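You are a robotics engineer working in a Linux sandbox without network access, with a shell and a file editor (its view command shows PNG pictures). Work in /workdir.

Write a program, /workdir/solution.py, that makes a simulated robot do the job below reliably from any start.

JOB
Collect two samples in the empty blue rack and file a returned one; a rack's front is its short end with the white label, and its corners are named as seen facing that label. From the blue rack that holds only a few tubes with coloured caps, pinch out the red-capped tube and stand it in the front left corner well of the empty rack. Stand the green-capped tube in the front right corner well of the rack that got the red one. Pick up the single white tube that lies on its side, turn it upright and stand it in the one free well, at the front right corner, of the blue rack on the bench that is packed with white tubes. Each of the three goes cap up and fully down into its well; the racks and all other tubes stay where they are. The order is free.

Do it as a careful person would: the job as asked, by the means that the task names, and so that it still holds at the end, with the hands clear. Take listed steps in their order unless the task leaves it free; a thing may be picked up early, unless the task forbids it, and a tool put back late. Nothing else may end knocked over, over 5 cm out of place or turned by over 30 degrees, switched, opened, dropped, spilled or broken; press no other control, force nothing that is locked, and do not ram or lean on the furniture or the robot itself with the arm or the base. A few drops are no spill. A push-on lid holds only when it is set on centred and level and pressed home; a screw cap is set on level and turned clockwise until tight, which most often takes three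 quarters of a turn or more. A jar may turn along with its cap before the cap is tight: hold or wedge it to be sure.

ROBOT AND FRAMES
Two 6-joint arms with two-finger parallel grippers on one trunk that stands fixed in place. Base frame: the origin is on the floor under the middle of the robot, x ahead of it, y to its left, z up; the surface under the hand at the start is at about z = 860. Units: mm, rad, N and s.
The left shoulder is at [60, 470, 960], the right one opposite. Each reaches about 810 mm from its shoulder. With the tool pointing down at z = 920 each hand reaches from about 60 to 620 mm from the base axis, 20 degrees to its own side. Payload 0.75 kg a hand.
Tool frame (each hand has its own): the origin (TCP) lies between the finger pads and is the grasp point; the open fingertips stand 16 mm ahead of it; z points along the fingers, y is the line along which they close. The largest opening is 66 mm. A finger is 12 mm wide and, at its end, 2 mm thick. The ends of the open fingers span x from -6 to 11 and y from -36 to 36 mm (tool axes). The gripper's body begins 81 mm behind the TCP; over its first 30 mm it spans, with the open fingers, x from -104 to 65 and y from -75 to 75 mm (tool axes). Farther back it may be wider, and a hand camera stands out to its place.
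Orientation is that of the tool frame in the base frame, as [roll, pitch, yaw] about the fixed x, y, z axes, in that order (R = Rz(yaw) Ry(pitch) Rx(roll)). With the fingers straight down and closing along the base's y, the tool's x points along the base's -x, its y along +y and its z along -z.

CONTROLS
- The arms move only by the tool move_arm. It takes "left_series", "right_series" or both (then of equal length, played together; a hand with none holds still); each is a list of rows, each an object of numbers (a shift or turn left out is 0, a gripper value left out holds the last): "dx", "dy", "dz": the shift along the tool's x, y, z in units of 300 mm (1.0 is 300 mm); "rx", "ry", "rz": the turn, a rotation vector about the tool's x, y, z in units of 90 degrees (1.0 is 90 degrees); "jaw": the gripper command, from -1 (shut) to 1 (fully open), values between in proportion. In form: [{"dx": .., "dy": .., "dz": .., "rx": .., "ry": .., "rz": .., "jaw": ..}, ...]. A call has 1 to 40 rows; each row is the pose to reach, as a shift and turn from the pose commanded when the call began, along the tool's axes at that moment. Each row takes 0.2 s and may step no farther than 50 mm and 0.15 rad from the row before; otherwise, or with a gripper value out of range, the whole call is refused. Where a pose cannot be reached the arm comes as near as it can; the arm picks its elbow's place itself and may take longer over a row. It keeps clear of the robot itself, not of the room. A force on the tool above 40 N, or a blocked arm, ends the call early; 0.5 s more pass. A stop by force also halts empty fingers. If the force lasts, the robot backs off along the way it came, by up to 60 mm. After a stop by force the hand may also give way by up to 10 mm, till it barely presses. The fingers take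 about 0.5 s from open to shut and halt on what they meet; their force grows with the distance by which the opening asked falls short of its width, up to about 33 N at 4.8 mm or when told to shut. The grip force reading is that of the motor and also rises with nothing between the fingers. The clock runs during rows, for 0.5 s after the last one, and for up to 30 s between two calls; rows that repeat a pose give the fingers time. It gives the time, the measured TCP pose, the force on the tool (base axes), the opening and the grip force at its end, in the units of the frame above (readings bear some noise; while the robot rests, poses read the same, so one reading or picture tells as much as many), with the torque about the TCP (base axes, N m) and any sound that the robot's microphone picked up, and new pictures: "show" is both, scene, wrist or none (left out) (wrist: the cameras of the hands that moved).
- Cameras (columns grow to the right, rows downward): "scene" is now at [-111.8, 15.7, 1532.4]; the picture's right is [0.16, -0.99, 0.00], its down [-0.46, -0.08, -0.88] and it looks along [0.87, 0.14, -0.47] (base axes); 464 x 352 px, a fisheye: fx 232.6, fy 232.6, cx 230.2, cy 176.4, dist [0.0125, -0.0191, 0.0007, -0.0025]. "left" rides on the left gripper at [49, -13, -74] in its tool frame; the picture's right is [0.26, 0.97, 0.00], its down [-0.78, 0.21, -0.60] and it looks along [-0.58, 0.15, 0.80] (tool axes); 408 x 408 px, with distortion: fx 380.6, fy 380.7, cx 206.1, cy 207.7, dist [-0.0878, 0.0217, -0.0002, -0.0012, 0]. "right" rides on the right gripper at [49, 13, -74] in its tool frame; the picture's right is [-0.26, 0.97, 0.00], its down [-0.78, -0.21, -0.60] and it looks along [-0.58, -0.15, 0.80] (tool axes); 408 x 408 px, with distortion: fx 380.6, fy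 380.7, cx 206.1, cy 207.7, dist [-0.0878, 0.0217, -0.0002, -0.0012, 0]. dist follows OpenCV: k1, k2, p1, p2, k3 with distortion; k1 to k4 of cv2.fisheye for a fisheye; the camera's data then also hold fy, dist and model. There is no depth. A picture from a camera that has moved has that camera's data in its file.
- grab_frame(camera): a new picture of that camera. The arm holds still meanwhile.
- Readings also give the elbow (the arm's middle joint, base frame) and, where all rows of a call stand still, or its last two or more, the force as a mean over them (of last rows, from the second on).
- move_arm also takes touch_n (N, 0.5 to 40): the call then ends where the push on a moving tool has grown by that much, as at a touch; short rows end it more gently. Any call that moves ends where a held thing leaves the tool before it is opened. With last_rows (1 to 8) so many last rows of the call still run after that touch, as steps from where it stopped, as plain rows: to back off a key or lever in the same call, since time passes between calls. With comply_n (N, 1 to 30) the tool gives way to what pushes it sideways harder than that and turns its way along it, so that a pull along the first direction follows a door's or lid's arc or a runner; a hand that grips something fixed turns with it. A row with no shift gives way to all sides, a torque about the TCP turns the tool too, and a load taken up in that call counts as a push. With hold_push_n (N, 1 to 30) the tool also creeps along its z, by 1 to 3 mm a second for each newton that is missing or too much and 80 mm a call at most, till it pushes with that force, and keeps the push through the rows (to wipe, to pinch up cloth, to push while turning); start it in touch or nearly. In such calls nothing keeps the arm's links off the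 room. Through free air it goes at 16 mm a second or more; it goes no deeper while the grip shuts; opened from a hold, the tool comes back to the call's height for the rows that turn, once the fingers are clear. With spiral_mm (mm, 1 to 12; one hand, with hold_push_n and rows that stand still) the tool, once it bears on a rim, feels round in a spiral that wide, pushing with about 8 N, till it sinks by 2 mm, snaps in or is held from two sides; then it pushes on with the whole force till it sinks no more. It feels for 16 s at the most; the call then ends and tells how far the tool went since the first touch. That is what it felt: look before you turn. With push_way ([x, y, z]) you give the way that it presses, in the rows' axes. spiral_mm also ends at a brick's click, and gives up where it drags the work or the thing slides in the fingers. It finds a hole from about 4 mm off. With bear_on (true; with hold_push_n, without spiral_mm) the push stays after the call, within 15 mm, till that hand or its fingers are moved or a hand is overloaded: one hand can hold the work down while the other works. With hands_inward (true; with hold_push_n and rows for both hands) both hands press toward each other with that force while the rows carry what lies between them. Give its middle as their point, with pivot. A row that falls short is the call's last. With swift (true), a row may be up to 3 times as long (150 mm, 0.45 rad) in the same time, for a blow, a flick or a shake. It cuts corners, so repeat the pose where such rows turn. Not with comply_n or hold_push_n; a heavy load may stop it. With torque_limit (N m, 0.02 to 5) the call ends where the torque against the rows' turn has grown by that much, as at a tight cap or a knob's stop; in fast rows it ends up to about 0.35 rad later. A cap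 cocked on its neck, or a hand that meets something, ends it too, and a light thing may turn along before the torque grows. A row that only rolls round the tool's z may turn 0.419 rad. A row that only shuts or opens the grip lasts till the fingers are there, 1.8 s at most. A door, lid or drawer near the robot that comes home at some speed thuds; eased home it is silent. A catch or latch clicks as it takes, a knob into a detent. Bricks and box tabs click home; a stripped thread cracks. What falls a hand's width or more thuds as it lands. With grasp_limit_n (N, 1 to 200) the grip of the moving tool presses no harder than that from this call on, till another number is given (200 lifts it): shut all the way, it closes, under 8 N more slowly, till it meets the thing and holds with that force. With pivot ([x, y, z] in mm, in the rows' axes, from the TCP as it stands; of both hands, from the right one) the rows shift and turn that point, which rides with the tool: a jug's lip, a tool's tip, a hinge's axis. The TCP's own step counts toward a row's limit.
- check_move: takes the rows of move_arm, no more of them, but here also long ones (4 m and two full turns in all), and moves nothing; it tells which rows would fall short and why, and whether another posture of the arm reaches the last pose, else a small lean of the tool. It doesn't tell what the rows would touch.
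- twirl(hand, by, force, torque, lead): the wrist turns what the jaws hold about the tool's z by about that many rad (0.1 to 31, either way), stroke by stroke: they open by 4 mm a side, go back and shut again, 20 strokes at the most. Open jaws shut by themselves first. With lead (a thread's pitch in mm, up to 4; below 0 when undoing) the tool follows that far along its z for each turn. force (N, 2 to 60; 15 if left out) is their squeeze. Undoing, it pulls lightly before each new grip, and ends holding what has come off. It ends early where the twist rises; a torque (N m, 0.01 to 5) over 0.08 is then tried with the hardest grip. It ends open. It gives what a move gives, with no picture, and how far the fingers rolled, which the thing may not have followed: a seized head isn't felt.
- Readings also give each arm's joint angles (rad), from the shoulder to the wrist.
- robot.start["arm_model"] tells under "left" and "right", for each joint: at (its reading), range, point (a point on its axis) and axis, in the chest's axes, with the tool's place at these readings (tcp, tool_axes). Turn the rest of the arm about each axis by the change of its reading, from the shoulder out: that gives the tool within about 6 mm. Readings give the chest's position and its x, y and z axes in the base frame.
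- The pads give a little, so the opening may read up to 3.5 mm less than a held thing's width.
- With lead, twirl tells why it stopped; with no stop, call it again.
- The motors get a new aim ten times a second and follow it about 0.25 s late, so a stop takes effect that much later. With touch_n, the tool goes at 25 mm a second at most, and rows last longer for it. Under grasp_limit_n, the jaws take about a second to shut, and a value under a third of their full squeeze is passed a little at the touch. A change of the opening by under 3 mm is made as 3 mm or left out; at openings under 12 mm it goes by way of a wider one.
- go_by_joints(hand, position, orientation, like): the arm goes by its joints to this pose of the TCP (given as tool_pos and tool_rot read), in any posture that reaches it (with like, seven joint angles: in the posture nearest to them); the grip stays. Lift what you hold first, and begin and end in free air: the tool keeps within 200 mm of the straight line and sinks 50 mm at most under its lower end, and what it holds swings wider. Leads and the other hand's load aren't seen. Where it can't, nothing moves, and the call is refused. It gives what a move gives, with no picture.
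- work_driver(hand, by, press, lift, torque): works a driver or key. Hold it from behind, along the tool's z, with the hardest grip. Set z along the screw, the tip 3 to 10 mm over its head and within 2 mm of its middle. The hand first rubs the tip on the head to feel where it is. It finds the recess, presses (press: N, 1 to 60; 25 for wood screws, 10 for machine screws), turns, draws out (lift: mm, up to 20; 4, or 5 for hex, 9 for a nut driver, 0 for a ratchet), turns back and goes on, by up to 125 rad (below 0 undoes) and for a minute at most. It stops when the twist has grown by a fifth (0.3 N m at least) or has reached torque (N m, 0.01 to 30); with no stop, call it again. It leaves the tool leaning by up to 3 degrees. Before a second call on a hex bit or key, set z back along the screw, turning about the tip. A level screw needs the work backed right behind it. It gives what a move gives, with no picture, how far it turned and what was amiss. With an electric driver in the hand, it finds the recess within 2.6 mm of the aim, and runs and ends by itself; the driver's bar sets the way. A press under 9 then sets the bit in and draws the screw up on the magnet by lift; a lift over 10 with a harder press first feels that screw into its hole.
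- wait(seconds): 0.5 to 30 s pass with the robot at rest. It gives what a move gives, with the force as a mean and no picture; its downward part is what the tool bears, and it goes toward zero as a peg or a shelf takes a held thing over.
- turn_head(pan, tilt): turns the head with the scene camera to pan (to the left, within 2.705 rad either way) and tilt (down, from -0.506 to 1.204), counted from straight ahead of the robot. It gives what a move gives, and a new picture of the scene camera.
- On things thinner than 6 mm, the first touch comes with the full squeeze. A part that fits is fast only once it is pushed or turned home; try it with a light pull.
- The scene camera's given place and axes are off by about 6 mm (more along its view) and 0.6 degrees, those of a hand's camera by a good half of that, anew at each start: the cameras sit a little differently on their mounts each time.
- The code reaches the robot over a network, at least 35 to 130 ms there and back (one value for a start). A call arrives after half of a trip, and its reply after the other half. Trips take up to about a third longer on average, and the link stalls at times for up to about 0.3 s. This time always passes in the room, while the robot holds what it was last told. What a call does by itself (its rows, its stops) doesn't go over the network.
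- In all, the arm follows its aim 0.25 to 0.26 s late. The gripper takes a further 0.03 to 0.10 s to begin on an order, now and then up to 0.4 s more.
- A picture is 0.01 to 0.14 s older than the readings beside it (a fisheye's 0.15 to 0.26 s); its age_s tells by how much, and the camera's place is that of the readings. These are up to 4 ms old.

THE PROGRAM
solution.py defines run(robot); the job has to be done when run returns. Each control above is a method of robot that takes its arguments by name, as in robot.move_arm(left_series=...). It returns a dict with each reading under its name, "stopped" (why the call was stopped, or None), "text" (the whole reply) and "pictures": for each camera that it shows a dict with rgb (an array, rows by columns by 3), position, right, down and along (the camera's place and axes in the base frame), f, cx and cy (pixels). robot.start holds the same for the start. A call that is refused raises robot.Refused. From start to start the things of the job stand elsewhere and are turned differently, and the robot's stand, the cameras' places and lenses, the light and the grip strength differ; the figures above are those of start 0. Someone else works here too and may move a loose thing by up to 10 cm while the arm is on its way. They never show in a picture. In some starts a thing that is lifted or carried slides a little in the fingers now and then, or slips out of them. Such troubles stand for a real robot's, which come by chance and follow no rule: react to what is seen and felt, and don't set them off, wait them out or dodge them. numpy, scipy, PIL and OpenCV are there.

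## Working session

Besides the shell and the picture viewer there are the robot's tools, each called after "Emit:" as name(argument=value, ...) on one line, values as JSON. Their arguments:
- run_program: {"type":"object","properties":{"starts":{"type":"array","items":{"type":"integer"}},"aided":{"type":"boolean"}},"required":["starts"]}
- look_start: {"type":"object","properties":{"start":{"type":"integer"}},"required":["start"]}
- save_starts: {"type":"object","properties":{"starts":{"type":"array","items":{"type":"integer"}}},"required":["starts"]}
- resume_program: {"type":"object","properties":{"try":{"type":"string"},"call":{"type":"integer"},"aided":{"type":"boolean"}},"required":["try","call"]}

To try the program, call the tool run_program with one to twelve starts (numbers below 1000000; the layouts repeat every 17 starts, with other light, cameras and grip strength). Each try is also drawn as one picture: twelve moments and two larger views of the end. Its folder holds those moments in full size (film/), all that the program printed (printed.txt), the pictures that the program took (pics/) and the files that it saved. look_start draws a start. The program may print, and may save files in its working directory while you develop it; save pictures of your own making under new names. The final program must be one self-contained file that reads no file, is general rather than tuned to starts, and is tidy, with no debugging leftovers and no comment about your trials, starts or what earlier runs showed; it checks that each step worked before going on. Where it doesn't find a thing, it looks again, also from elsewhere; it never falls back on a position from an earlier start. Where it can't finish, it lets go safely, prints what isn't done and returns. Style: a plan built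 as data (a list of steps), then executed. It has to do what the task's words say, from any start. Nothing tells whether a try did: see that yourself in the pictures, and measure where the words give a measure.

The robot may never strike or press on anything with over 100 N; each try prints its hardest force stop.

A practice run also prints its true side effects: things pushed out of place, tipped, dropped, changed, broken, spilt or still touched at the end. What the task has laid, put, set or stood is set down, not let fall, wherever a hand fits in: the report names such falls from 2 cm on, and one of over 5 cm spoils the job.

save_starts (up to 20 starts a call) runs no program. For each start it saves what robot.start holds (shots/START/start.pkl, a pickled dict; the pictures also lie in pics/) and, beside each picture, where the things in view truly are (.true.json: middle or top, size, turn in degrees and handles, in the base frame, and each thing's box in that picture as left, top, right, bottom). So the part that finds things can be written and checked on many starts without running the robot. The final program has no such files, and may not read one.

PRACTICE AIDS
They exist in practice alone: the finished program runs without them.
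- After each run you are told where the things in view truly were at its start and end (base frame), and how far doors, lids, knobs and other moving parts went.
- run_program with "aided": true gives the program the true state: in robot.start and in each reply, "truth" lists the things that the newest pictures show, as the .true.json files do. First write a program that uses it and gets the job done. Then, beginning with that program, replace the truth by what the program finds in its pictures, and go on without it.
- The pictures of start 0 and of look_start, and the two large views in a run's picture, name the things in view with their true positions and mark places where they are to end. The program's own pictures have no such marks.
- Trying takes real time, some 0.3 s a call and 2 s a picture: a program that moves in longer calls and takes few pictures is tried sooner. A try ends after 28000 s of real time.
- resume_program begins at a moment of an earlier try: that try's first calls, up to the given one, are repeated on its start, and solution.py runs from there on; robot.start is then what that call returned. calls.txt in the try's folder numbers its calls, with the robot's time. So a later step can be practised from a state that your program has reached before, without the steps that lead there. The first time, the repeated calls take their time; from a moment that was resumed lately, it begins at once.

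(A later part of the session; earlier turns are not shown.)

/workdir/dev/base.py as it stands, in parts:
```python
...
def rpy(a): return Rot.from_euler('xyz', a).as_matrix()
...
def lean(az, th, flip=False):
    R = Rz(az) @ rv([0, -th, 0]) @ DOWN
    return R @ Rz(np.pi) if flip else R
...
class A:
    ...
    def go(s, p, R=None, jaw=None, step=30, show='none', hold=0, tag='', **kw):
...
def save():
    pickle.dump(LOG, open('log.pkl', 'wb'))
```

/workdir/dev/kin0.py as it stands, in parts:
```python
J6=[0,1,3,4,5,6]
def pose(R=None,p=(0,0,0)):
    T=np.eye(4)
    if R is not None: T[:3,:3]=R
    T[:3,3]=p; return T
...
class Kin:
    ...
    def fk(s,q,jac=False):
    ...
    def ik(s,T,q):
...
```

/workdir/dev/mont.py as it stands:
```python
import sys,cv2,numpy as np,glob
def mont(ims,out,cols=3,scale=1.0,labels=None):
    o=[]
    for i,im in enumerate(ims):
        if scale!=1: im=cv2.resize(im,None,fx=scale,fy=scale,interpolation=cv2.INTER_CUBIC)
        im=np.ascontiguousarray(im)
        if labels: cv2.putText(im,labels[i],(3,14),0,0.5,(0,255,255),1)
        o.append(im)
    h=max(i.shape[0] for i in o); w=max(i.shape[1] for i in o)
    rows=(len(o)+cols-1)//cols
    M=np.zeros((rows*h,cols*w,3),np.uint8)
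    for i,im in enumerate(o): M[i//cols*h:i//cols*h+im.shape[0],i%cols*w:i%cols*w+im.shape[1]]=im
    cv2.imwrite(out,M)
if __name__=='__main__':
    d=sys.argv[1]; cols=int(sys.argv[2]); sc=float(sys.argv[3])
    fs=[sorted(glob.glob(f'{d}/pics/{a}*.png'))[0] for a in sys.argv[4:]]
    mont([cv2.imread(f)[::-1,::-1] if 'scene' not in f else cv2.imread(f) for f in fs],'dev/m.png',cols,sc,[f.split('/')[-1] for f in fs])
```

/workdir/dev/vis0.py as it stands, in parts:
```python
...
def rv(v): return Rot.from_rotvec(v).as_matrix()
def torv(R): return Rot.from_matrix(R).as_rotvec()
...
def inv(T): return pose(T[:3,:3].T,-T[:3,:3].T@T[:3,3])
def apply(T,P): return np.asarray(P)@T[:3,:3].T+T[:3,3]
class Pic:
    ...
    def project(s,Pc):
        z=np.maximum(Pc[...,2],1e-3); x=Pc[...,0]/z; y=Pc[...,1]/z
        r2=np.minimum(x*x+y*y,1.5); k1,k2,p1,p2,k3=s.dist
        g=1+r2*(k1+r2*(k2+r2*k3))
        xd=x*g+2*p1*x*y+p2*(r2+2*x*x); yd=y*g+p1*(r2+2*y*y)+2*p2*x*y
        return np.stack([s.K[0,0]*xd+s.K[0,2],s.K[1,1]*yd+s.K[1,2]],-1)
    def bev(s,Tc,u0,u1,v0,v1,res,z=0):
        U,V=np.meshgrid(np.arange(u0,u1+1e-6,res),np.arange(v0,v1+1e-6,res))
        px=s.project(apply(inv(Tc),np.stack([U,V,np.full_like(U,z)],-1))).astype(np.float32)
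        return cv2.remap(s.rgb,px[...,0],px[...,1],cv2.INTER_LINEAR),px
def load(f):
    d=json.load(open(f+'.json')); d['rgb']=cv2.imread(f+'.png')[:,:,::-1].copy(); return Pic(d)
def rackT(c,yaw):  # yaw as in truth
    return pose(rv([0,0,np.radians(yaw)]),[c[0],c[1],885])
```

```bash
cd /workdir; cat > dev/e2.py <<'E'
def goq(a,K,q,**kw):
    T=K.fk(q); return a.go(T[:3,3],T[:3,:3],**kw)
def run(robot):
    L = A(robot, 'left'); Rr = A(robot, 'right'); K=Kin(robot.start,'left')
    Rr.go([330, -260, 1060])
    az = np.arctan2(20 - 470, 400 - 60)
    L.go([395, 10, 960], lean(az,np.radians(15)), show='wrist', tag='first')
    q0=K.ik(pose(L.R,L.p),np.array(L.last['left_joint angles'])[J6])
    for j,st in enumerate([3,8,8,4,6,4]):
        for k in [2,4,6,5,4,3,2,1,0,-1,-2,-3,-4,-5,-6,-5,-4,-3,-2,-1,0]:
            q=q0.copy(); q[j]+=k*st/1000
            goq(L,K,q,tag=f'j{j} {k*st}',show='wrist')
    for k in range(4):
        r=robot.wait(seconds=3); print(r['left_tool_pos'],r['left_joint angles'])
    save()
E
cat dev/base.py dev/kin0.py dev/e2.py > solution.py
```

```text
(no output)
```

Emit:
run_program(starts=[0])

```text
start 0: the program ran to its end; ended at 117 s after 132 calls; force stops 0; side effects: none; picture: runs/004_start0/film.png
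truly, at the start (base frame, mm): empty rack well a1 top [410.0, 57.0, 862.0], turned 170.0 degrees; green capped tube middle [520.0, -31.0, 881.0], turned -90.0 degrees; empty rack well h1 top [348.0, 68.0, 862.0], turned 170.0 degrees; stray tube middle [410.0, 179.0, 864.0], turned -90.0 degrees; full rack well h1 top [370.0, -201.0, 862.0], turned -90.0 degrees; sample tube middle [371.0, -139.0, 883.0], turned 135.0 degrees; sample tube middle [371.0, -148.0, 883.0], turned 90.0 degrees; sample tube middle [380.0, -138.0, 883.0], turned 180.0 degrees; sample tube middle [370.0, -157.0, 883.0], turned 0.0 degrees; sample tube middle [379.0, -148.0, 883.0], turned 45.0 degrees; sample tube middle [371.0, -166.0, 883.0], turned 135.0 degrees; sample tube middle [388.0, -138.0, 883.0], turned -90.0 degrees; sample tube middle [379.0, -157.0, 883.0], turned 45.0 degrees; sample tube middle [388.0, -147.0, 883.0], turned -45.0 degrees; sample tube middle [380.0, -166.0, 883.0], turned 135.0 degrees; sample tube middle [370.0, -175.0, 883.0], turned 0.0 degrees
truly, at the end (base frame, mm): empty rack well a1 top [410.0, 57.0, 862.0], turned 170.0 degrees; green capped tube middle [520.0, -31.0, 881.0], turned -90.0 degrees; empty rack well h1 top [348.0, 68.0, 862.0], turned 170.0 degrees; full rack well h1 top [370.0, -201.0, 862.0], turned -90.0 degrees; empty tube rack middle [370.0, 14.0, 872.0], turned 170.0 degrees; tube cap middle [520.0, -31.0, 902.0], turned -90.0 degrees; sample tube middle [398.0, -138.0, 883.0], turned 180.0 degrees; sample tube middle [388.0, -138.0, 883.0], turned -90.0 degrees; sample tube middle [380.0, -138.0, 883.0], turned 180.0 degrees; sample tube middle [416.0, -139.0, 883.0], turned 90.0 degrees; sample tube middle [371.0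, -139.0, 883.0], turned 135.0 degrees; sample tube middle [425.0, -139.0, 883.0], turned 135.0 degrees; sample tube middle [433.0, -139.0, 883.0], turned 0.0 degrees; sample tube middle [443.0, -138.0, 883.0], turned -135.0 degrees; sample tube middle [397.0, -147.0, 883.0], turned -90.0 degrees; sample tube middle [388.0, -147.0, 883.0], turned -45.0 degrees
 -5.1] w 66.1 0.1 q [0.942, 0.607, 0.0, 1.031, -0.003, 1.25, 0.03] None
j5 0 left t 92.8 cmd [395.  10. 960.] err [ 1.2 -1.1 -1.9] [0.03 0.13 0.33] F [8.4, -11.1, 6.0] w 66.1 0.0 q [0.942, 0.607, 0.0, 1.033, -0.003, 1.243, 0.024] None
j5 -4 left t 93.6 cmd [395.  10. 960.] err [ 0.7 -0.7 -2.2] [0.16 0.24 0.05] F [-7.7, 9.8, -3.8] w 66.1 0.2 q [0.942, 0.607, 0.0, 1.033, -0.003, 1.244, 0.016] None
j5 -8 left t 94.4 cmd [395.  10. 960.] err [ 0.7 -0.4 -2.1] [0.22 0.35 0.27] F [-3.8, 4.7, -2.5] w 66.1 0.0 q [0.942, 0.607, 0.0, 1.033, -0.003, 1.246, 0.016] None
j5 -12 left t 95.1 cmd [395.  10. 960.] err [ 1.   0.1 -2.1] [0.48 0.19 0.3 ] F [-10.0, 14.6, -5.7] w 66.1 0.1 q [0.942, 0.609, 0.0, 1.033, -0.009, 1.248, 0.012] None
j5 -16 left t 95.9 cmd [395.  10. 960.] err [ 1.1 -0.  -2. ] [0.45 0.24 0.52] F [-7.7, 14.2, -5.9] w 66.1 0.0 q [0.942, 0.609, 0.0, 1.031, -0.009, 1.248, 0.012] None
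j5 -20 left t 96.9 cmd [395.  10. 960.] err [ 0.7 -0.4 -1.8] [0.26 0.31 0.37] F [-4.0, 4.4, -0.9] w 66.1 0.1 q [0.942, 0.609, 0.0, 1.031, -0.005, 1.248, 0.005] None
j5 -24 left t 97.7 cmd [395.  10. 960.] err [ 0.9 -0.9 -1.6] [0.07 0.17 0.15] F [6.1, -8.6, 4.3] w 66.1 0.1 q [0.942, 0.609, 0.0, 1.031, -0.003, 1.244, -0.003] None
j5 -20 left t 98.5 cmd [395.  10. 960.] err [ 0.2 -0.1 -2.2] [ 0.47  0.39 -0.08] F [-11.2, 13.3, -4.6] w 66.1 0.0 q [0.942, 0.609, 0.0, 1.031, -0.003, 1.251, -0.003] None
j5 -16 left t 99.2 cmd [395.  10. 960.] err [ 0.2 -0.1 -2.1] [ 0.48  0.39 -0.03] F [-2.6, 3.8, 0.1] w 66.1 0.1 q [0.942, 0.609, 0.0, 1.031, -0.003, 1.251, 0.002] None
j5 -12 left t 100.0 cmd [395.  10. 960.] err [ 0.3 -0.2 -2. ] [ 0.46  0.31 -0.13] F [-1.8, 2.9, 0.1] w 66.1 0.0 q [0.942, 0.609, 0.0, 1.031, -0.003, 1.251, 0.003] None
j5 -8 left t 100.8 cmd [395.  10. 960.] err [ 0.3 -0.2 -2. ] [ 0.48  0.39 -0.1 ] F [-2.1, 2.9, -0.8] w 66.1 0.0 q [0.942, 0.609, 0.0, 1.03, -0.003, 1.251, 0.009] None
j5 -4 left t 101.5 cmd [395.  10. 960.] err [ 0.3 -0.2 -2. ] [ 0.42  0.28 -0.32] F [-2.3, 4.3, 0.0] w 66.1 0.0 q [0.942, 0.609, 0.0, 1.03, -0.003, 1.251, 0.009] None
j5 0 left t 102.3 cmd [395.  10. 960.] err [ 0.3 -0.2 -2. ] [ 0.39  0.32 -0.17] F [-2.5, 2.9, 0.0] w 66.1 0.0 q [0.942, 0.609, 0.0, 1.03, -0.003, 1.251, 0.016] None
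[395.4, 9.6, 958.1] [0.942, 0.609, 0.0, 1.03, -0.003, 1.251, 0.016]
[395.5, 9.6, 958.1] [0.942, 0.609, 0.0, 1.03, -0.003, 1.251, 0.016]
[395.5, 9.5, 958.0] [0.942, 0.609, 0.0, 1.03, -0.003, 1.25, 0.016]
[395.6, 9.5, 958.0] [0.942, 0.609, 0.0, 1.03, -0.003, 1.25, 0.016]
```

```bash
cd /workdir; cat > dev/lat0.py <<'E'
from vis0 import *
PITCH=9.0
def templ(kind,res,ang=0):
    n=int(round((4.0 if kind=='open' else 3.6)/res)); x,y=np.meshgrid(*[np.arange(-n,n+1)*res]*2)
    if kind=='open':
        a=x*np.cos(ang)+y*np.sin(ang); b=-x*np.sin(ang)+y*np.cos(ang)
        return np.maximum(np.exp(-a*a/0.7),np.exp(-b*b/0.7)).astype(np.float32)
    r=np.hypot(x,y)
    return (np.clip((r-1.3)/0.9,0,1)*np.clip((5.0-r)/2.0,0.3,1)).astype(np.float32)
def marks(pic,Tc,box,res,kind,ang=0,thr=0.5):
    z=0 if kind=='open' else 19
    b,px=pic.bev(Tc,*box,res,z)
    g=cv2.cvtColor(b.astype(np.float32),cv2.COLOR_RGB2GRAY)
    ok=((px>1)&(px<np.array(pic.rgb.shape[1::-1])-2)).all(-1)
    g=cv2.GaussianBlur(g,(0,0),0.3/res)
    if kind=='open':
        k=int(2.6/res)|1
        g=cv2.morphologyEx(g,cv2.MORPH_TOPHAT,cv2.getStructuringElement(cv2.MORPH_ELLIPSE,(k,k)))
        g=np.sqrt(g+2)
    t=templ(kind,res,ang); n=len(t)//2
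    s=cv2.matchTemplate(cv2.copyMakeBorder(g,n,n,n,n,cv2.BORDER_REPLICATE),t,cv2.TM_CCOEFF_NORMED)
    s[cv2.erode(ok.astype(np.uint8),np.ones((2*n-1,2*n-1),np.uint8),borderValue=0)==0]=0
    k=int(5/res)|1
    r,c=np.nonzero((s>thr)&(s>=cv2.dilate(s,np.ones((k,k),np.uint8))))
    m=s[r,c]
    dc=0.5*(s[r,c+1]-s[r,c-1])/(2*m-s[r,c+1]-s[r,c-1]+1e-9); dr=0.5*(s[r+1,c]-s[r-1,c])/(2*m-s[r+1,c]-s[r-1,c]+1e-9)
    return np.c_[box[0]+(c+dc)*res,box[2]+(r+dr)*res],m,b,s
def grow(P,w,seeds=12):
    best=(np.zeros(0,int),np.zeros((0,2)))
    if len(P)<5: return best
    tree=cKDTree(P); done=np.zeros(len(P),bool); tried=0
    for i in np.argsort(-w):
        if done[i]: continue
        d=P-P[i]; r=np.linalg.norm(d,axis=1); nb=np.nonzero((r>7.2)&(r<11.2))[0]
        pairs=[(w[a]+w[b],a,b) for a in nb for b in nb if (d[a,0]*d[b,1]-d[a,1]*d[b,0])>0.97*r[a]*r[b]]
        if not pairs: continue
        _,a,b=max(pairs); idx=np.array([i,a,b]); ij=np.array([[0,0],[1,0],[0,1.]])
        for reach in (1.6,2.3,3.2,4.5,6.5,9,14,14):
            G=np.array([(x,y) for x in range(-13,14) for y in range(-13,14) if np.hypot(x,y)<=reach],float)
            H=cv2.findHomography(ij,P[idx])[0] if len(idx)>=14 and np.ptp(ij,axis=0).min()>=3 else None
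            if H is None: Q=np.c_[G,np.ones(len(G))]@np.linalg.lstsq(np.c_[ij,np.ones(len(ij))],P[idx],rcond=None)[0]
            else: Q=cv2.perspectiveTransform(G[None],H)[0]
            e,k=tree.query(Q); ok=e<1.2
            if ok.sum()<3: break
            idx,ij=k[ok],G[ok]
        done[idx]=True
        if len(idx)>len(best[0]): best=(idx,ij)
        tried+=1
        if tried>=seeds: break
    return best
def pnp(pic,Tc,X,px,rot_sd=0.05,pos_sd=30):
    c=X.mean(0)
    def T(x):
        R=rv(x[:3]); return pose(R,c-R@c+x[3:])@Tc
    def f(x):
        e=(pic.project(apply(inv(T(x)),X))-px)/0.4
        e=e/(1+(e*e).sum(1,keepdims=True)/4)**0.25
        return np.r_[e.ravel(),x[:3]/rot_sd,x[3:]/pos_sd]
    s=least_squares(f,np.zeros(6),x_scale=[.01]*3+[1]*3,method='lm')
    Tn=T(s.x); return Tn,np.linalg.norm(pic.project(apply(inv(Tn),X))-px,axis=1)
def fit(pic,Tc,kind,verbose=False):
    z=0 if kind=='open' else 19; ph=0 if kind=='open' else 4.5
    P,w,b,s=marks(pic,Tc,(-65,65,-85,85),0.4,kind)
    idx,ij=grow(P,w)
    if len(idx)<5: return None
    A=np.linalg.lstsq(np.c_[ij,np.ones(len(ij))],P[idx],rcond=None)[0]
    k=np.round(np.arctan2(A[0,1],A[0,0])/(np.pi/2)); ij=np.round(ij@rv([0,0,k*np.pi/2])[:2,:2].T)
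    uv=ij*9+ph; uv+=9*np.round((P[idx]-uv).mean(0)/9)
    px=pic.project(apply(inv(Tc),np.c_[P[idx],np.full(len(idx),z)]))
    Tc,e=pnp(pic,Tc,np.c_[uv,np.full(len(idx),z)],px)
    for it in range(2):
        P,w,b,s=marks(pic,Tc,(-65,65,-85,85),0.3,kind,thr=0.45)
        uv=np.round((P-ph)/9)*9+ph; ok=np.linalg.norm(P-uv,axis=1)<0.8
        px=pic.project(apply(inv(Tc),np.c_[P[ok],np.full(ok.sum(),z)]))
        Tc,e=pnp(pic,Tc,np.c_[uv[ok],np.full(ok.sum(),z)],px)
    return Tc,uv[ok],e,b,P
E
cat > dev/t3.py <<'E'
import sys; sys.path.insert(0,'dev')
from lat0 import *
from mont import mont
import time
ims=[]
d='runs/003_start0/pics/'
E=rackT((370.35,13.76),170); S=rackT((569.7,0.3),-90); F=rackT((419.5,-169.7),-90)
np.set_printoptions(suppress=True,precision=2)
for f,T,k in [('006_left',E,'open'),('007_left',E,'open'),('008_left',E,'open'),('006_left',S,'open'),('011_left',S,'open'),('012_left',S,'open'),('016_right',F,'f'),('017_right',F,'f'),('018_right',F,'f'),('000_right',F,'f')]:
    p=load(d+f); t0=time.time(); r=fit(p,inv(T)@p.T,k)
    if r is None: print(f,'none'); continue
    Tc,uv,e,b,P=r; D=inv(p.T)@T@Tc
    print(f,len(uv),np.median(e).round(2),'rot',np.degrees(torv((T@Tc)[:3,:3]@p.T[:3,:3].T)),'pos',(T@Tc)[:3,3]-p.T[:3,3],round(time.time()-t0,2))
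    b=b.copy()
    for q in P: cv2.circle(b,(int((q[0]+65)/.3),int((q[1]+85)/.3)),2,(255,0,0),-1)
    for q in uv: cv2.circle(b,(int((q[0]+65)/.3),int((q[1]+85)/.3)),4,(0,255,0),1)
    ims.append(b[::-1,:,::-1])
mont(ims,'dev/m.png',5,0.75)
E
python3 dev/t3.py
```

```text
006_left 53 0.06 rot [-2.18  2.08  0.61] pos [ 8.41  3.52 10.89] 0.16
007_left 58 0.08 rot [-2.41  2.59  1.56] pos [ 0.91  4.36 11.05] 0.1
008_left 19 0.07 rot [-2.19  2.69  2.03] pos [ 0.68  3.05 11.24] 0.07
006_left 65 0.09 rot [-2.22  2.32  0.32] pos [ 8.68  6.04 10.99] 0.15
011_left 54 0.11 rot [-2.78  2.24  1.56] pos [-1.44  8.11  7.57] 0.1
012_left 66 0.12 rot [-2.3   2.42  0.87] pos [5.63 5.27 5.7 ] 0.13
016_right 96 0.12 rot [ 3.1  -0.57 -0.42] pos [ 2.27 -8.16 -1.69] 0.07
017_right 44 0.22 rot [ 3.31 -0.65 -0.74] pos [ 2.88 -8.45 -1.22] 0.07
018_right 43 0.14 rot [ 3.03 -0.68 -1.29] pos [-4.35 -9.32 -1.18] 0.06
000_right 95 0.13 rot [ 3.21 -0.02  0.13] pos [  1.03 -16.68  -1.65] 0.06
```

View /workdir/dev/m.png

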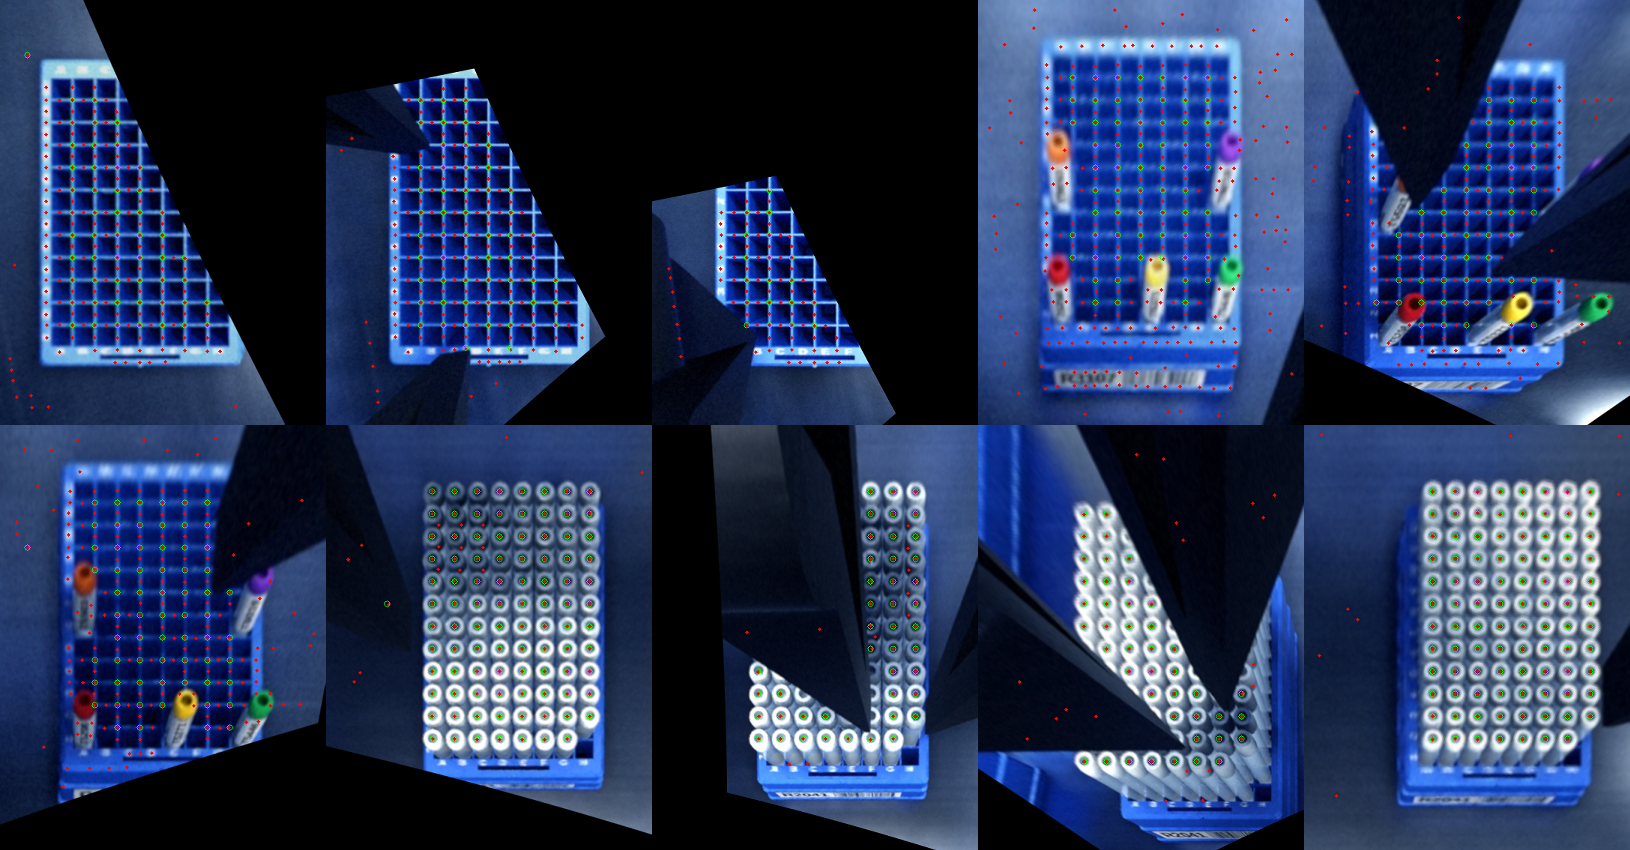

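```bash
cd /workdir; cat > dev/t4.py <<'E'
import sys; sys.path.insert(0,'dev')
exec(open('dev/base.py').read()); exec(open('dev/kin0.py').read())
from lat0 import *
np.set_printoptions(suppress=True,linewidth=200,precision=1)
st=pickle.load(open('shots/0/start.pkl','rb')); K=Kin(st,'left')
E=rackT((370.35,13.76),170)
rows=[];corr=np.eye(4)
log=pickle.load(open('runs/004_start0/log.pkl','rb'))[1:]
for e in log:
    s='left';r=e['reply'];q=np.array(r[s+'_joint angles'])[J6]
    p=Pic(r['pictures']['left']); M=pose(rpy(r[s+'_tool_rot']),r[s+'_tool_pos'])
    Tc,uv,err,b,P=fit(p,inv(E)@p.T@corr,'open'); corr=inv(p.T)@E@Tc
    Tt=E@Tc@inv(p.T)@M
    qc=K.ik(pose(e['cmd'][1],e['cmd'][0]),q); qt=K.ik(Tt,q)
    rows.append((qc,q,qt,Tt[:3,3],M[:3,3],e['cmd'][0],r['time_s']))
pickle.dump(rows,open('dev/sweep.pkl','wb'))
import matplotlib
E
python3 dev/t4.py 2>&1 | tail -1; cat > dev/t5.py <<'E'
import pickle,numpy as np
np.set_printoptions(suppress=True,linewidth=200,precision=1,floatmode='fixed',sign=' ')
rows=pickle.load(open('dev/sweep.pkl','rb'))
qc0,q0,qt0,pt0,pm0,pc0,_=rows[0]
f=lambda a:' '.join('%5.1f'%x for x in a)
g=lambda a:' '.join('%3.0f'%x for x in a)
for i,(qc,q,qt,pt,pm,pc,t) in enumerate(rows):
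    j=(i-1)//21
    if j in (0,1,2,4): print(j,'%4.0f'%(1000*(qc-qc0)[j]),'| q',g(1000*(q-qc0)),'| true',g(1000*(qt-qt0+q0-qc0)),'| p',f(pt-pt0),'| t-m',f(pt-pt0-pm+pm0))
E
python3 dev/t5.py
```

```text
numpy.linalg.LinAlgError: SVD did not convergeTraceback (most recent call last):
  File "/workdir/dev/t5.py", line 3, in <module>
    rows=pickle.load(open('dev/sweep.pkl','rb'))
                     ~~~~^^^^^^^^^^^^^^^^^^^^^^
FileNotFoundError: [Errno 2] No such file or directory: 'dev/sweep.pkl'
```

```bash
cd /workdir; python3 dev/t4.py 2>&1 | tail -22 | head -14;  python3 dev/mont.py runs/004_start0 3 1 002 003 040
```

```text
/workdir/dev/lat0.py:52: RuntimeWarning: Mean of empty slice.
  c=X.mean(0)
numpy/_core/_methods.py:136: RuntimeWarning: invalid value encountered in divide
  ret = um.true_divide(
numpy/linalg/_linalg.py:2431: RuntimeWarning: invalid value encountered in det
  r = _umath_linalg.det(a, signature=signature)
Traceback (most recent call last):
  File "/workdir/dev/t4.py", line 14, in <module>
    qc=K.ik(pose(e['cmd'][1],e['cmd'][0]),q); qt=K.ik(Tt,q)
                                                 ~~~~^^^^^^
  File "<string>", line 25, in ik
  File "/workdir/dev/vis0.py", line 6, in torv
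    def torv(R): return Rot.from_matrix(R).as_rotvec()
                        ~~~~~~~~~~~~~~~^^^
```

```bash
cd /workdir; python3 - <<'E'
s=open('dev/lat0.py').read()
a=s.index('def templ'); b=s.index('def grow')
s=s[:a]+'''def ncc(g,t):
    n,m=t.shape[0]//2,t.shape[1]//2
    return cv2.matchTemplate(cv2.copyMakeBorder(g,n,n,m,m,cv2.BORDER_REPLICATE),t.astype(np.float32),cv2.TM_CCOEFF_NORMED)
def marks(pic,Tc,box,res,kind,thr=0.4):
    z=0 if kind=='open' else 19
    b,px=pic.bev(Tc,*box,res,z)
    g=cv2.cvtColor(b.astype(np.float32),cv2.COLOR_RGB2GRAY)
    ok=((px>1)&(px<np.array(pic.rgb.shape[1::-1])-2)).all(-1)
    g=cv2.GaussianBlur(g,(0,0),0.3/res)
    n=int(round(3.6/res)); x,y=np.meshgrid(*[np.arange(-n,n+1)*res]*2)
    if kind=='open':
        k=int(2.8/res)|1; t=np.exp(-x*x/0.7)
        su=ncc(cv2.morphologyEx(g,cv2.MORPH_TOPHAT,np.ones((1,k),np.uint8)),t)
        sv=ncc(cv2.morphologyEx(g,cv2.MORPH_TOPHAT,np.ones((k,1),np.uint8)),t.T)
        s=np.sqrt(np.maximum(su,0)*np.maximum(sv,0))
    else:
        r=np.hypot(x,y); s=ncc(g,np.clip((r-1.3)/0.9,0,1)*np.clip((5.0-r)/2.0,0.3,1))
    s[cv2.erode(ok.astype(np.uint8),np.ones((2*n-1,2*n-1),np.uint8),borderValue=0)==0]=0
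    k=int(5/res)|1
    r,c=np.nonzero((s>thr)&(s>=cv2.dilate(s,np.ones((k,k),np.uint8))))
    m=s[r,c]
    dc=0.5*(s[r,c+1]-s[r,c-1])/(2*m-s[r,c+1]-s[r,c-1]+1e-9); dr=0.5*(s[r+1,c]-s[r-1,c])/(2*m-s[r+1,c]-s[r-1,c]+1e-9)
    return np.c_[box[0]+(c+dc)*res,box[2]+(r+dr)*res],m,b,s
'''+s[b:]
open('dev/lat0.py','w').write(s)
E
python3 dev/t3.py; sed -i 's/^import matplotlib//' dev/t4.py; python3 dev/t4.py 2>&1 | tail -3; python3 dev/t5.py
```

```text
006_left 52 0.06 rot [-2.25  2.09  0.58] pos [ 8.44  3.82 10.83] 0.12
007_left 57 0.07 rot [-2.35  2.54  1.57] pos [ 0.8   4.23 11.  ] 0.13
008_left 24 0.24 rot [-3.09  1.73  1.88] pos [-1.01  4.75  9.99] 0.09
006_left 70 0.14 rot [-2.28  2.43  0.29] pos [ 9.29  6.35 11.29] 0.15
011_left 52 0.16 rot [-2.74  2.35  1.53] pos [-1.41  8.3   8.08] 0.16
012_left 68 0.14 rot [-2.27  2.38  0.86] pos [5.6  5.19 5.53] 0.15
016_right 96 0.12 rot [ 3.1  -0.57 -0.42] pos [ 2.27 -8.16 -1.69] 0.08
017_right 44 0.22 rot [ 3.31 -0.65 -0.74] pos [ 2.88 -8.46 -1.22] 0.07
018_right 43 0.14 rot [ 3.04 -0.68 -1.29] pos [-4.35 -9.33 -1.2 ] 0.1
000_right 95 0.13 rot [ 3.21 -0.02  0.13] pos [  1.03 -16.68  -1.65] 0.07
0    6 | q   1  -4  -3   0  11  -0 | true   5  -3  -4  -9  12   8 | p  -2.9  -4.3   0.3 | t-m  -0.2  -0.3   0.3
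0   12 | q   8  -4  -5   2   7  -0 | true   8  -5   0  -0   4   0 | p  -5.2  -6.8   0.2 | t-m   0.2  -0.3   0.0
0   18 | q  13  -4  -5   2   7  -0 | true  12  -5   1   2   2  -3 | p  -7.0  -8.3   0.0 | t-m   0.5  -0.0  -0.2
0   15 | q  13  -4  -5   2   7  -0 | true  12  -6   3   1   0  -3 | p  -7.0  -8.3  -0.2 | t-m   0.5  -0.0  -0.2
0   12 | q  13  -2  -5   2   7  -2 | true  14  -4  -1  -1   3  -2 | p  -7.2  -8.6  -0.1 | t-m   0.3  -0.2  -0.0
0    9 | q  12  -2  -5   0   7  -0 | true  11  -2  -5   2   8  -2 | p  -6.4  -8.3   0.1 | t-m   0.6  -0.2  -0.0
0    6 | q   8  -2  -5   0   5   2 | true   8  -5   3   1  -2   0 | p  -5.0  -7.2  -0.4 | t-m   0.3  -0.3  -0.3
0    3 | q   6  -2  -5   0   5  -0 | true   6  -4   2   1   0  -1 | p  -4.2  -6.5  -0.7 | t-m   0.4  -0.1  -0.4
0   -0 | q   3  -2  -5   0   5  -0 | true  -4   2  -8  16   8 -12 | p  -1.6  -5.4  -0.9 | t-m   1.4   0.1  -0.7
0   -3 | q   1  -2  -5   0   5  -0 | true   2  -4   0  -1   2   0 | p  -1.7  -4.7  -0.2 | t-m   0.1  -0.1  -0.2
0   -6 | q  -2  -2  -5   0   5  -0 | true  -1  -2  -4  -1   6   0 | p  -0.2  -3.9  -0.2 | t-m   0.3  -0.4  -0.1
0   -9 | q  -8  -2  -5   0   5  -0 | true  -8  -3   0   2   1  -1 | p   2.0  -2.1  -0.6 | t-m   0.4  -0.0  -0.4
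0  -12 | q  -9  -2  -5   0   5  -0 | true -10  -6   6   3  -5  -2 | p   2.9  -1.2  -0.8 | t-m   0.0   0.2  -0.2
0  -15 | q -11  -2  -5   0   4   2 | true -12 -12  20   3 -18  -1 | p   3.8  -0.3  -1.3 | t-m  -0.2   0.3  -0.5
0  -18 | q -14  -2  -3   0   4   2 | true -16 -11  18   2 -16   1 | p   5.5   1.0  -1.5 | t-m  -0.2   0.2  -0.6
0  -15 | q -16  -2  -3   0   4   2 | true -20  -9  15   8 -14  -2 | p   6.5   1.5  -2.1 | t-m   0.4   0.2  -1.0
0  -12 | q -16  -2  -3   0   4   2 | true -24  -6  14  18 -13  -6 | p   6.8   1.6  -2.8 | t-m   1.0   0.5  -1.5
0   -9 | q -13   0  -3   0   4   2 | true -16 -10  17   7 -16  -3 | p   5.1   0.7  -2.1 | t-m   0.4   0.6  -0.8
0   -6 | q  -9   0  -3   0   4   2 | true -12  -1   1   5  -0  -3 | p   3.5  -1.2  -2.1 | t-m   0.4  -0.1  -0.5
0   -3 | q  -6   0  -3   0   4   4 | true  -9  -4   6   5  -5  -2 | p   2.0  -2.1  -2.2 | t-m   0.6   0.1  -0.6
0   -0 | q  -4   0  -3   0   4  -0 | true  -6  -1   0   4   1  -4 | p   1.0  -3.1  -1.8 | t-m   0.6  -0.1  -0.5
1   16 | q  -2   3  -3   2   2   2 | true  -3  -4  12   3 -11  -1 | p  -0.5  -3.7  -4.1 | t-m   0.2   0.2  -0.3
1   32 | q  -1  21  -3  -2   2   4 | true   0  20   1  -2  -0   2 | p  -0.7  -4.5 -13.9 | t-m   0.3  -0.4  -0.1
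1   48 | q  -1  36   2  -2  -3   4 | true   0  35   5  -3  -6   3 | p  -0.7  -4.6 -23.4 | t-m   0.6  -0.7   0.3
1   40 | q  -1  38   2  -2   2   4 | true   1  38   4  -4   0   4 | p  -1.2  -3.6 -25.4 | t-m   0.4  -0.7  -0.2
1   32 | q  -1  38   2   0   4   4 | true  -0  40   1   0   5   1 | p  -1.7  -3.7 -25.4 | t-m   0.4  -0.7  -0.2
1   24 | q  -1  38   1   0   4   4 | true   0  38   4  -1   2   2 | p  -1.8  -3.7 -25.2 | t-m   0.3  -0.7  -0.1
1   16 | q  -1  38   1   2   4   2 | true   1  40  -1  -0   5   3 | p  -2.1  -4.5 -24.8 | t-m   0.3  -0.8   0.1
1    8 | q  -1  38  -3   0   7   2 | true   0  39  -3   0   8   2 | p  -1.6  -3.9 -23.6 | t-m   0.3  -0.8   0.2
1   -0 | q  -1  38  -5   0   7   2 | true  -1  38  -3   4   6  -1 | p  -1.4  -4.3 -23.2 | t-m   0.3  -0.6  -0.4
1   -8 | q  -1  33  -6   2   7   2 | true   0  34  -7   2   9   1 | p  -1.4  -4.8 -19.4 | t-m   0.4  -0.6   0.1
1  -16 | q  -1  24  -6   0   7   2 | true   0  22  -1  -1   3   2 | p  -1.0  -4.4 -14.5 | t-m   0.4  -0.2  -0.1
1  -24 | q  -1  15  -6   2   7   2 | true  -0  17  -6   1   7   1 | p  -1.3  -4.7 -10.6 | t-m   0.2  -0.4  -0.4
1  -32 | q  -1   3  -6  -2   2   2 | true  -1   3  -1   1  -3  -2 | p  -0.2  -5.2  -3.4 | t-m   0.4  -0.3  -0.6
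1  -40 | q  -1  -2  -6  -2   2   2 | true   1  -1  -7  -4   4   1 | p  -0.3  -5.0   0.3 | t-m   0.2  -0.5  -0.0
1  -48 | q  -1  -7  -6  -2   9   2 | true -11   4 -20  23  21 -17 | p   0.7  -4.0   1.7 | t-m   2.1   0.1  -1.1
1  -40 | q  -1  -7  -6  -2   4   2 | true  -2 -14  10   4 -12  -3 | p  -0.3  -4.4   2.8 | t-m   0.4   0.4  -0.6
1  -32 | q  -1  -7  -6   0   5   2 | true  -4 -10   2  10  -3  -4 | p  -0.4  -4.5   2.7 | t-m   0.8   0.1  -0.7
1  -24 | q  -1  -7  -6   0   7   2 | true  -3 -13   7   7  -7  -2 | p  -0.7  -4.2   2.9 | t-m   0.5   0.2  -0.7
1  -16 | q  -1  -7  -6  -4   5   2 | true  -7  -1 -13  14  11 -11 | p   0.7  -4.4   2.6 | t-m   1.4   0.2  -1.1
1   -8 | q  -1  -7  -6   0   4   2 | true   1 -15  10  -2 -10   3 | p  -1.4  -4.6   3.0 | t-m  -0.3   0.3  -0.5
1   -0 | q  -1  -6  -6  -4   4   2 | true  -6 -10   8  11  -9  -7 | p   0.2  -3.9   0.8 | t-m   0.9   0.5  -1.0
2   16 | q  -1  -6   6  -4   4   2 | true  -1  -6  11  -1  -1  -2 | p  -1.7  -2.7  -2.5 | t-m   0.4  -0.3  -0.3
2   32 | q  -1  -6  22   0   2   2 | true   0  -4  22  -0   1  -1 | p  -4.0  -0.8  -7.9 | t-m   0.2  -0.6  -0.0
2   48 | q  -1  -4  32  -2   4   2 | true   2  -4  31  -6   3   3 | p  -5.3   1.4 -11.6 | t-m   0.2  -0.7  -0.2
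2   40 | q  -1  -4  34  -2   9   2 | true   1  -1  30  -3  10   2 | p  -6.3   1.9 -12.9 | t-m   0.1  -0.9   0.1
2   32 | q  -1  -2  32   0   9   2 | true   1   0  28  -1  12   3 | p  -6.4   1.6 -12.8 | t-m   0.2  -0.9   0.1
2   24 | q  -1  -2  23  -2   9   2 | true   1  -0  22  -3   9   2 | p  -5.1   0.4 -10.3 | t-m   0.1  -0.7  -0.2
2   16 | q  -1   0   8   0  12   2 | true   1  -1  10  -1   9   0 | p  -3.5  -1.8  -5.8 | t-m   0.3  -0.6  -0.1
2    8 | q  -1   1   2  -2  11  -0 | true   2  -2   9  -5   6   2 | p  -2.7  -2.4  -4.7 | t-m  -0.2  -0.2  -0.3
2    0 | q  -1   3 -13   0  14  -0 | true  -3   6 -15   9  14  -6 | p  -0.5  -5.2  -1.2 | t-m   1.0  -0.3  -0.6
2   -8 | q  -1   3 -15  -2  11  -0 | true  -1   2  -9   1   5  -2 | p  -0.1  -5.2  -0.7 | t-m   0.6  -0.0  -0.4
2  -16 | q  -1   5 -22  -2   7  -0 | true   1   5 -22  -3   8   1 | p   1.2  -7.1   2.3 | t-m   0.3  -0.1  -0.1
2  -24 | q  -1   5 -34  -2  11  -0 | true -63  40 -59 140  26 -107 | p  12.3  -6.0  -2.2 | t-m  10.4   2.4  -8.1
2  -32 | q  -1   5 -39   0  12  -0 | true -65  36 -56 146  20 -110 | p  12.4  -6.3  -0.6 | t-m  10.3   2.6  -8.4
2  -40 | q  -1   5 -39  -2   5  -0 | true -62  15 -20 138 -20 -103 | p  12.7  -6.2   0.4 | t-m   9.3   3.9  -7.9
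2  -48 | q  -1   5 -50  -2   9  -0 | true -72   9  -9 163 -36 -126 | p  14.5  -6.2   1.6 | t-m  10.3   5.1  -9.9
2  -40 | q  -1   5 -50   0   5  -0 | true -79  17 -16 183 -32 -141 | p  15.7  -6.8   0.7 | t-m  11.7   5.2 -11.1
2  -32 | q  -1   5 -39  -2   4  -0 | true -73  29 -34 165 -12 -128 | p  14.8  -7.0  -1.8 | t-m  11.1   3.5 -10.4
2  -24 | q  -1   5 -38   0   9  -0 | true -60  31 -48 134  13 -98 | p  11.9  -6.3  -0.6 | t-m   9.6   2.9  -7.6
2  -16 | q  -1   5 -31  -4   5  -0 | true -62  30 -37 138   2 -107 | p  12.1  -6.0  -3.0 | t-m   9.6   2.7  -8.0
2   -8 | q  -1   5 -27  -2   7  -0 | true -54  33 -45 120  18 -88 | p   9.9  -5.6  -3.6 | t-m   8.7   2.0  -6.8
2    0 | q  -1   5 -17   2   5  -0 | true  -2   0  -3   6  -8  -3 | p   0.4  -6.7  -0.8 | t-m   0.4   0.0  -0.9
4   12 | q  -1   7  -6   2   9   2 | true   1   7  -5   2   8  -1 | p  -1.8  -4.8  -5.2 | t-m   0.2  -0.4  -0.3
4   24 | q  -1   7  -6  -2  18   2 | true   0   6  -2  -2  14   2 | p  -2.2  -3.0  -5.7 | t-m   0.2  -0.4  -0.2
4   36 | q  -1   7  -6   0  39   2 | true   1   6  -2  -0  32   1 | p  -4.8  -0.3  -6.6 | t-m   0.2  -1.1  -0.2
4   30 | q  -1   7  -8   0  44   2 | true   1   9  -9   0  43   2 | p  -5.3  -0.2  -5.9 | t-m   0.0  -1.2  -0.0
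4   24 | q  -1   7 -10  -2  33   2 | true  -1   8  -7   0  31  -3 | p  -3.3  -0.9  -6.1 | t-m   0.5  -0.3  -0.5
4   18 | q  -1   7 -10  -2  33   2 | true  -1   9 -10   0  33  -2 | p  -3.2  -1.2  -5.8 | t-m   0.5  -0.3  -0.5
4   12 | q  -1   8 -10  -2  21   2 | true   1   8  -9  -2  19   0 | p  -2.2  -3.4  -4.9 | t-m   0.1  -0.6  -0.4
4    6 | q  -1   8 -10  -2  21   2 | true   2  11 -15  -5  25   3 | p  -2.2  -3.6  -4.7 | t-m   0.1  -0.8  -0.2
4   -0 | q  -1   8 -10  -2   9   2 | true   0   7  -6  -1   4   0 | p  -0.4  -5.0  -4.4 | t-m   0.3  -0.3  -0.5
4   -6 | q  -1   8 -10  -2   9   2 | true   1   6  -4  -2   3   1 | p  -0.6  -5.0  -4.3 | t-m   0.1  -0.3  -0.4
4  -12 | q  -1   8 -10  -2  -5   2 | true  -1  -0   7   0 -21   0 | p   1.0  -6.5  -3.7 | t-m  -0.0   0.3  -0.5
4  -18 | q  -1   8 -12  -2  -5   2 | true  -0   4  -1  -1 -15  -1 | p   1.3  -7.0  -3.7 | t-m   0.2  -0.1  -0.5
4  -24 | q  -1   8 -10  -2 -19   2 | true   0   0   6  -2 -33   2 | p   2.3  -8.4  -3.1 | t-m  -0.1   0.3  -0.2
4  -30 | q  -1   8 -10   0 -17   2 | true  -1   5  -0   2 -26  -2 | p   2.4  -8.6  -3.4 | t-m   0.5   0.1  -0.3
4  -36 | q  -1   8  -8   2 -31  -0 | true  -1   9  -7   1 -31  -2 | p   3.8 -10.5  -3.1 | t-m   0.6   0.1  -0.5
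4  -30 | q  -1   8  -8   2 -26  -0 | true   2   9  -8  -3 -26   2 | p   3.0 -10.2  -3.2 | t-m   0.3  -0.2  -0.1
4  -24 | q  -1   8  -8   2 -23  -0 | true   5   8  -9 -11 -20   8 | p   2.1  -9.8  -2.6 | t-m  -0.2  -0.5   0.6
4  -18 | q  -1   8 -10   2 -16  -0 | true  -1   9  -7   1 -18  -1 | p   2.3  -8.7  -3.6 | t-m   0.6  -0.2  -0.3
4  -12 | q  -1   8 -10   2 -16  -0 | true   1   8  -6  -2 -18   2 | p   1.9  -8.6  -3.6 | t-m   0.3  -0.3  -0.2
4   -6 | q  -1   8 -10  -2  -5  -0 | true  -7   4   4  15 -18  -9 | p   2.0  -6.0  -5.2 | t-m   1.1   0.6  -1.4
4   -0 | q  -1   8  -8  -2  -5  -0 | true  -2   7  -3   3 -12  -3 | p   1.4  -6.5  -4.7 | t-m   0.6  -0.0  -0.7
```

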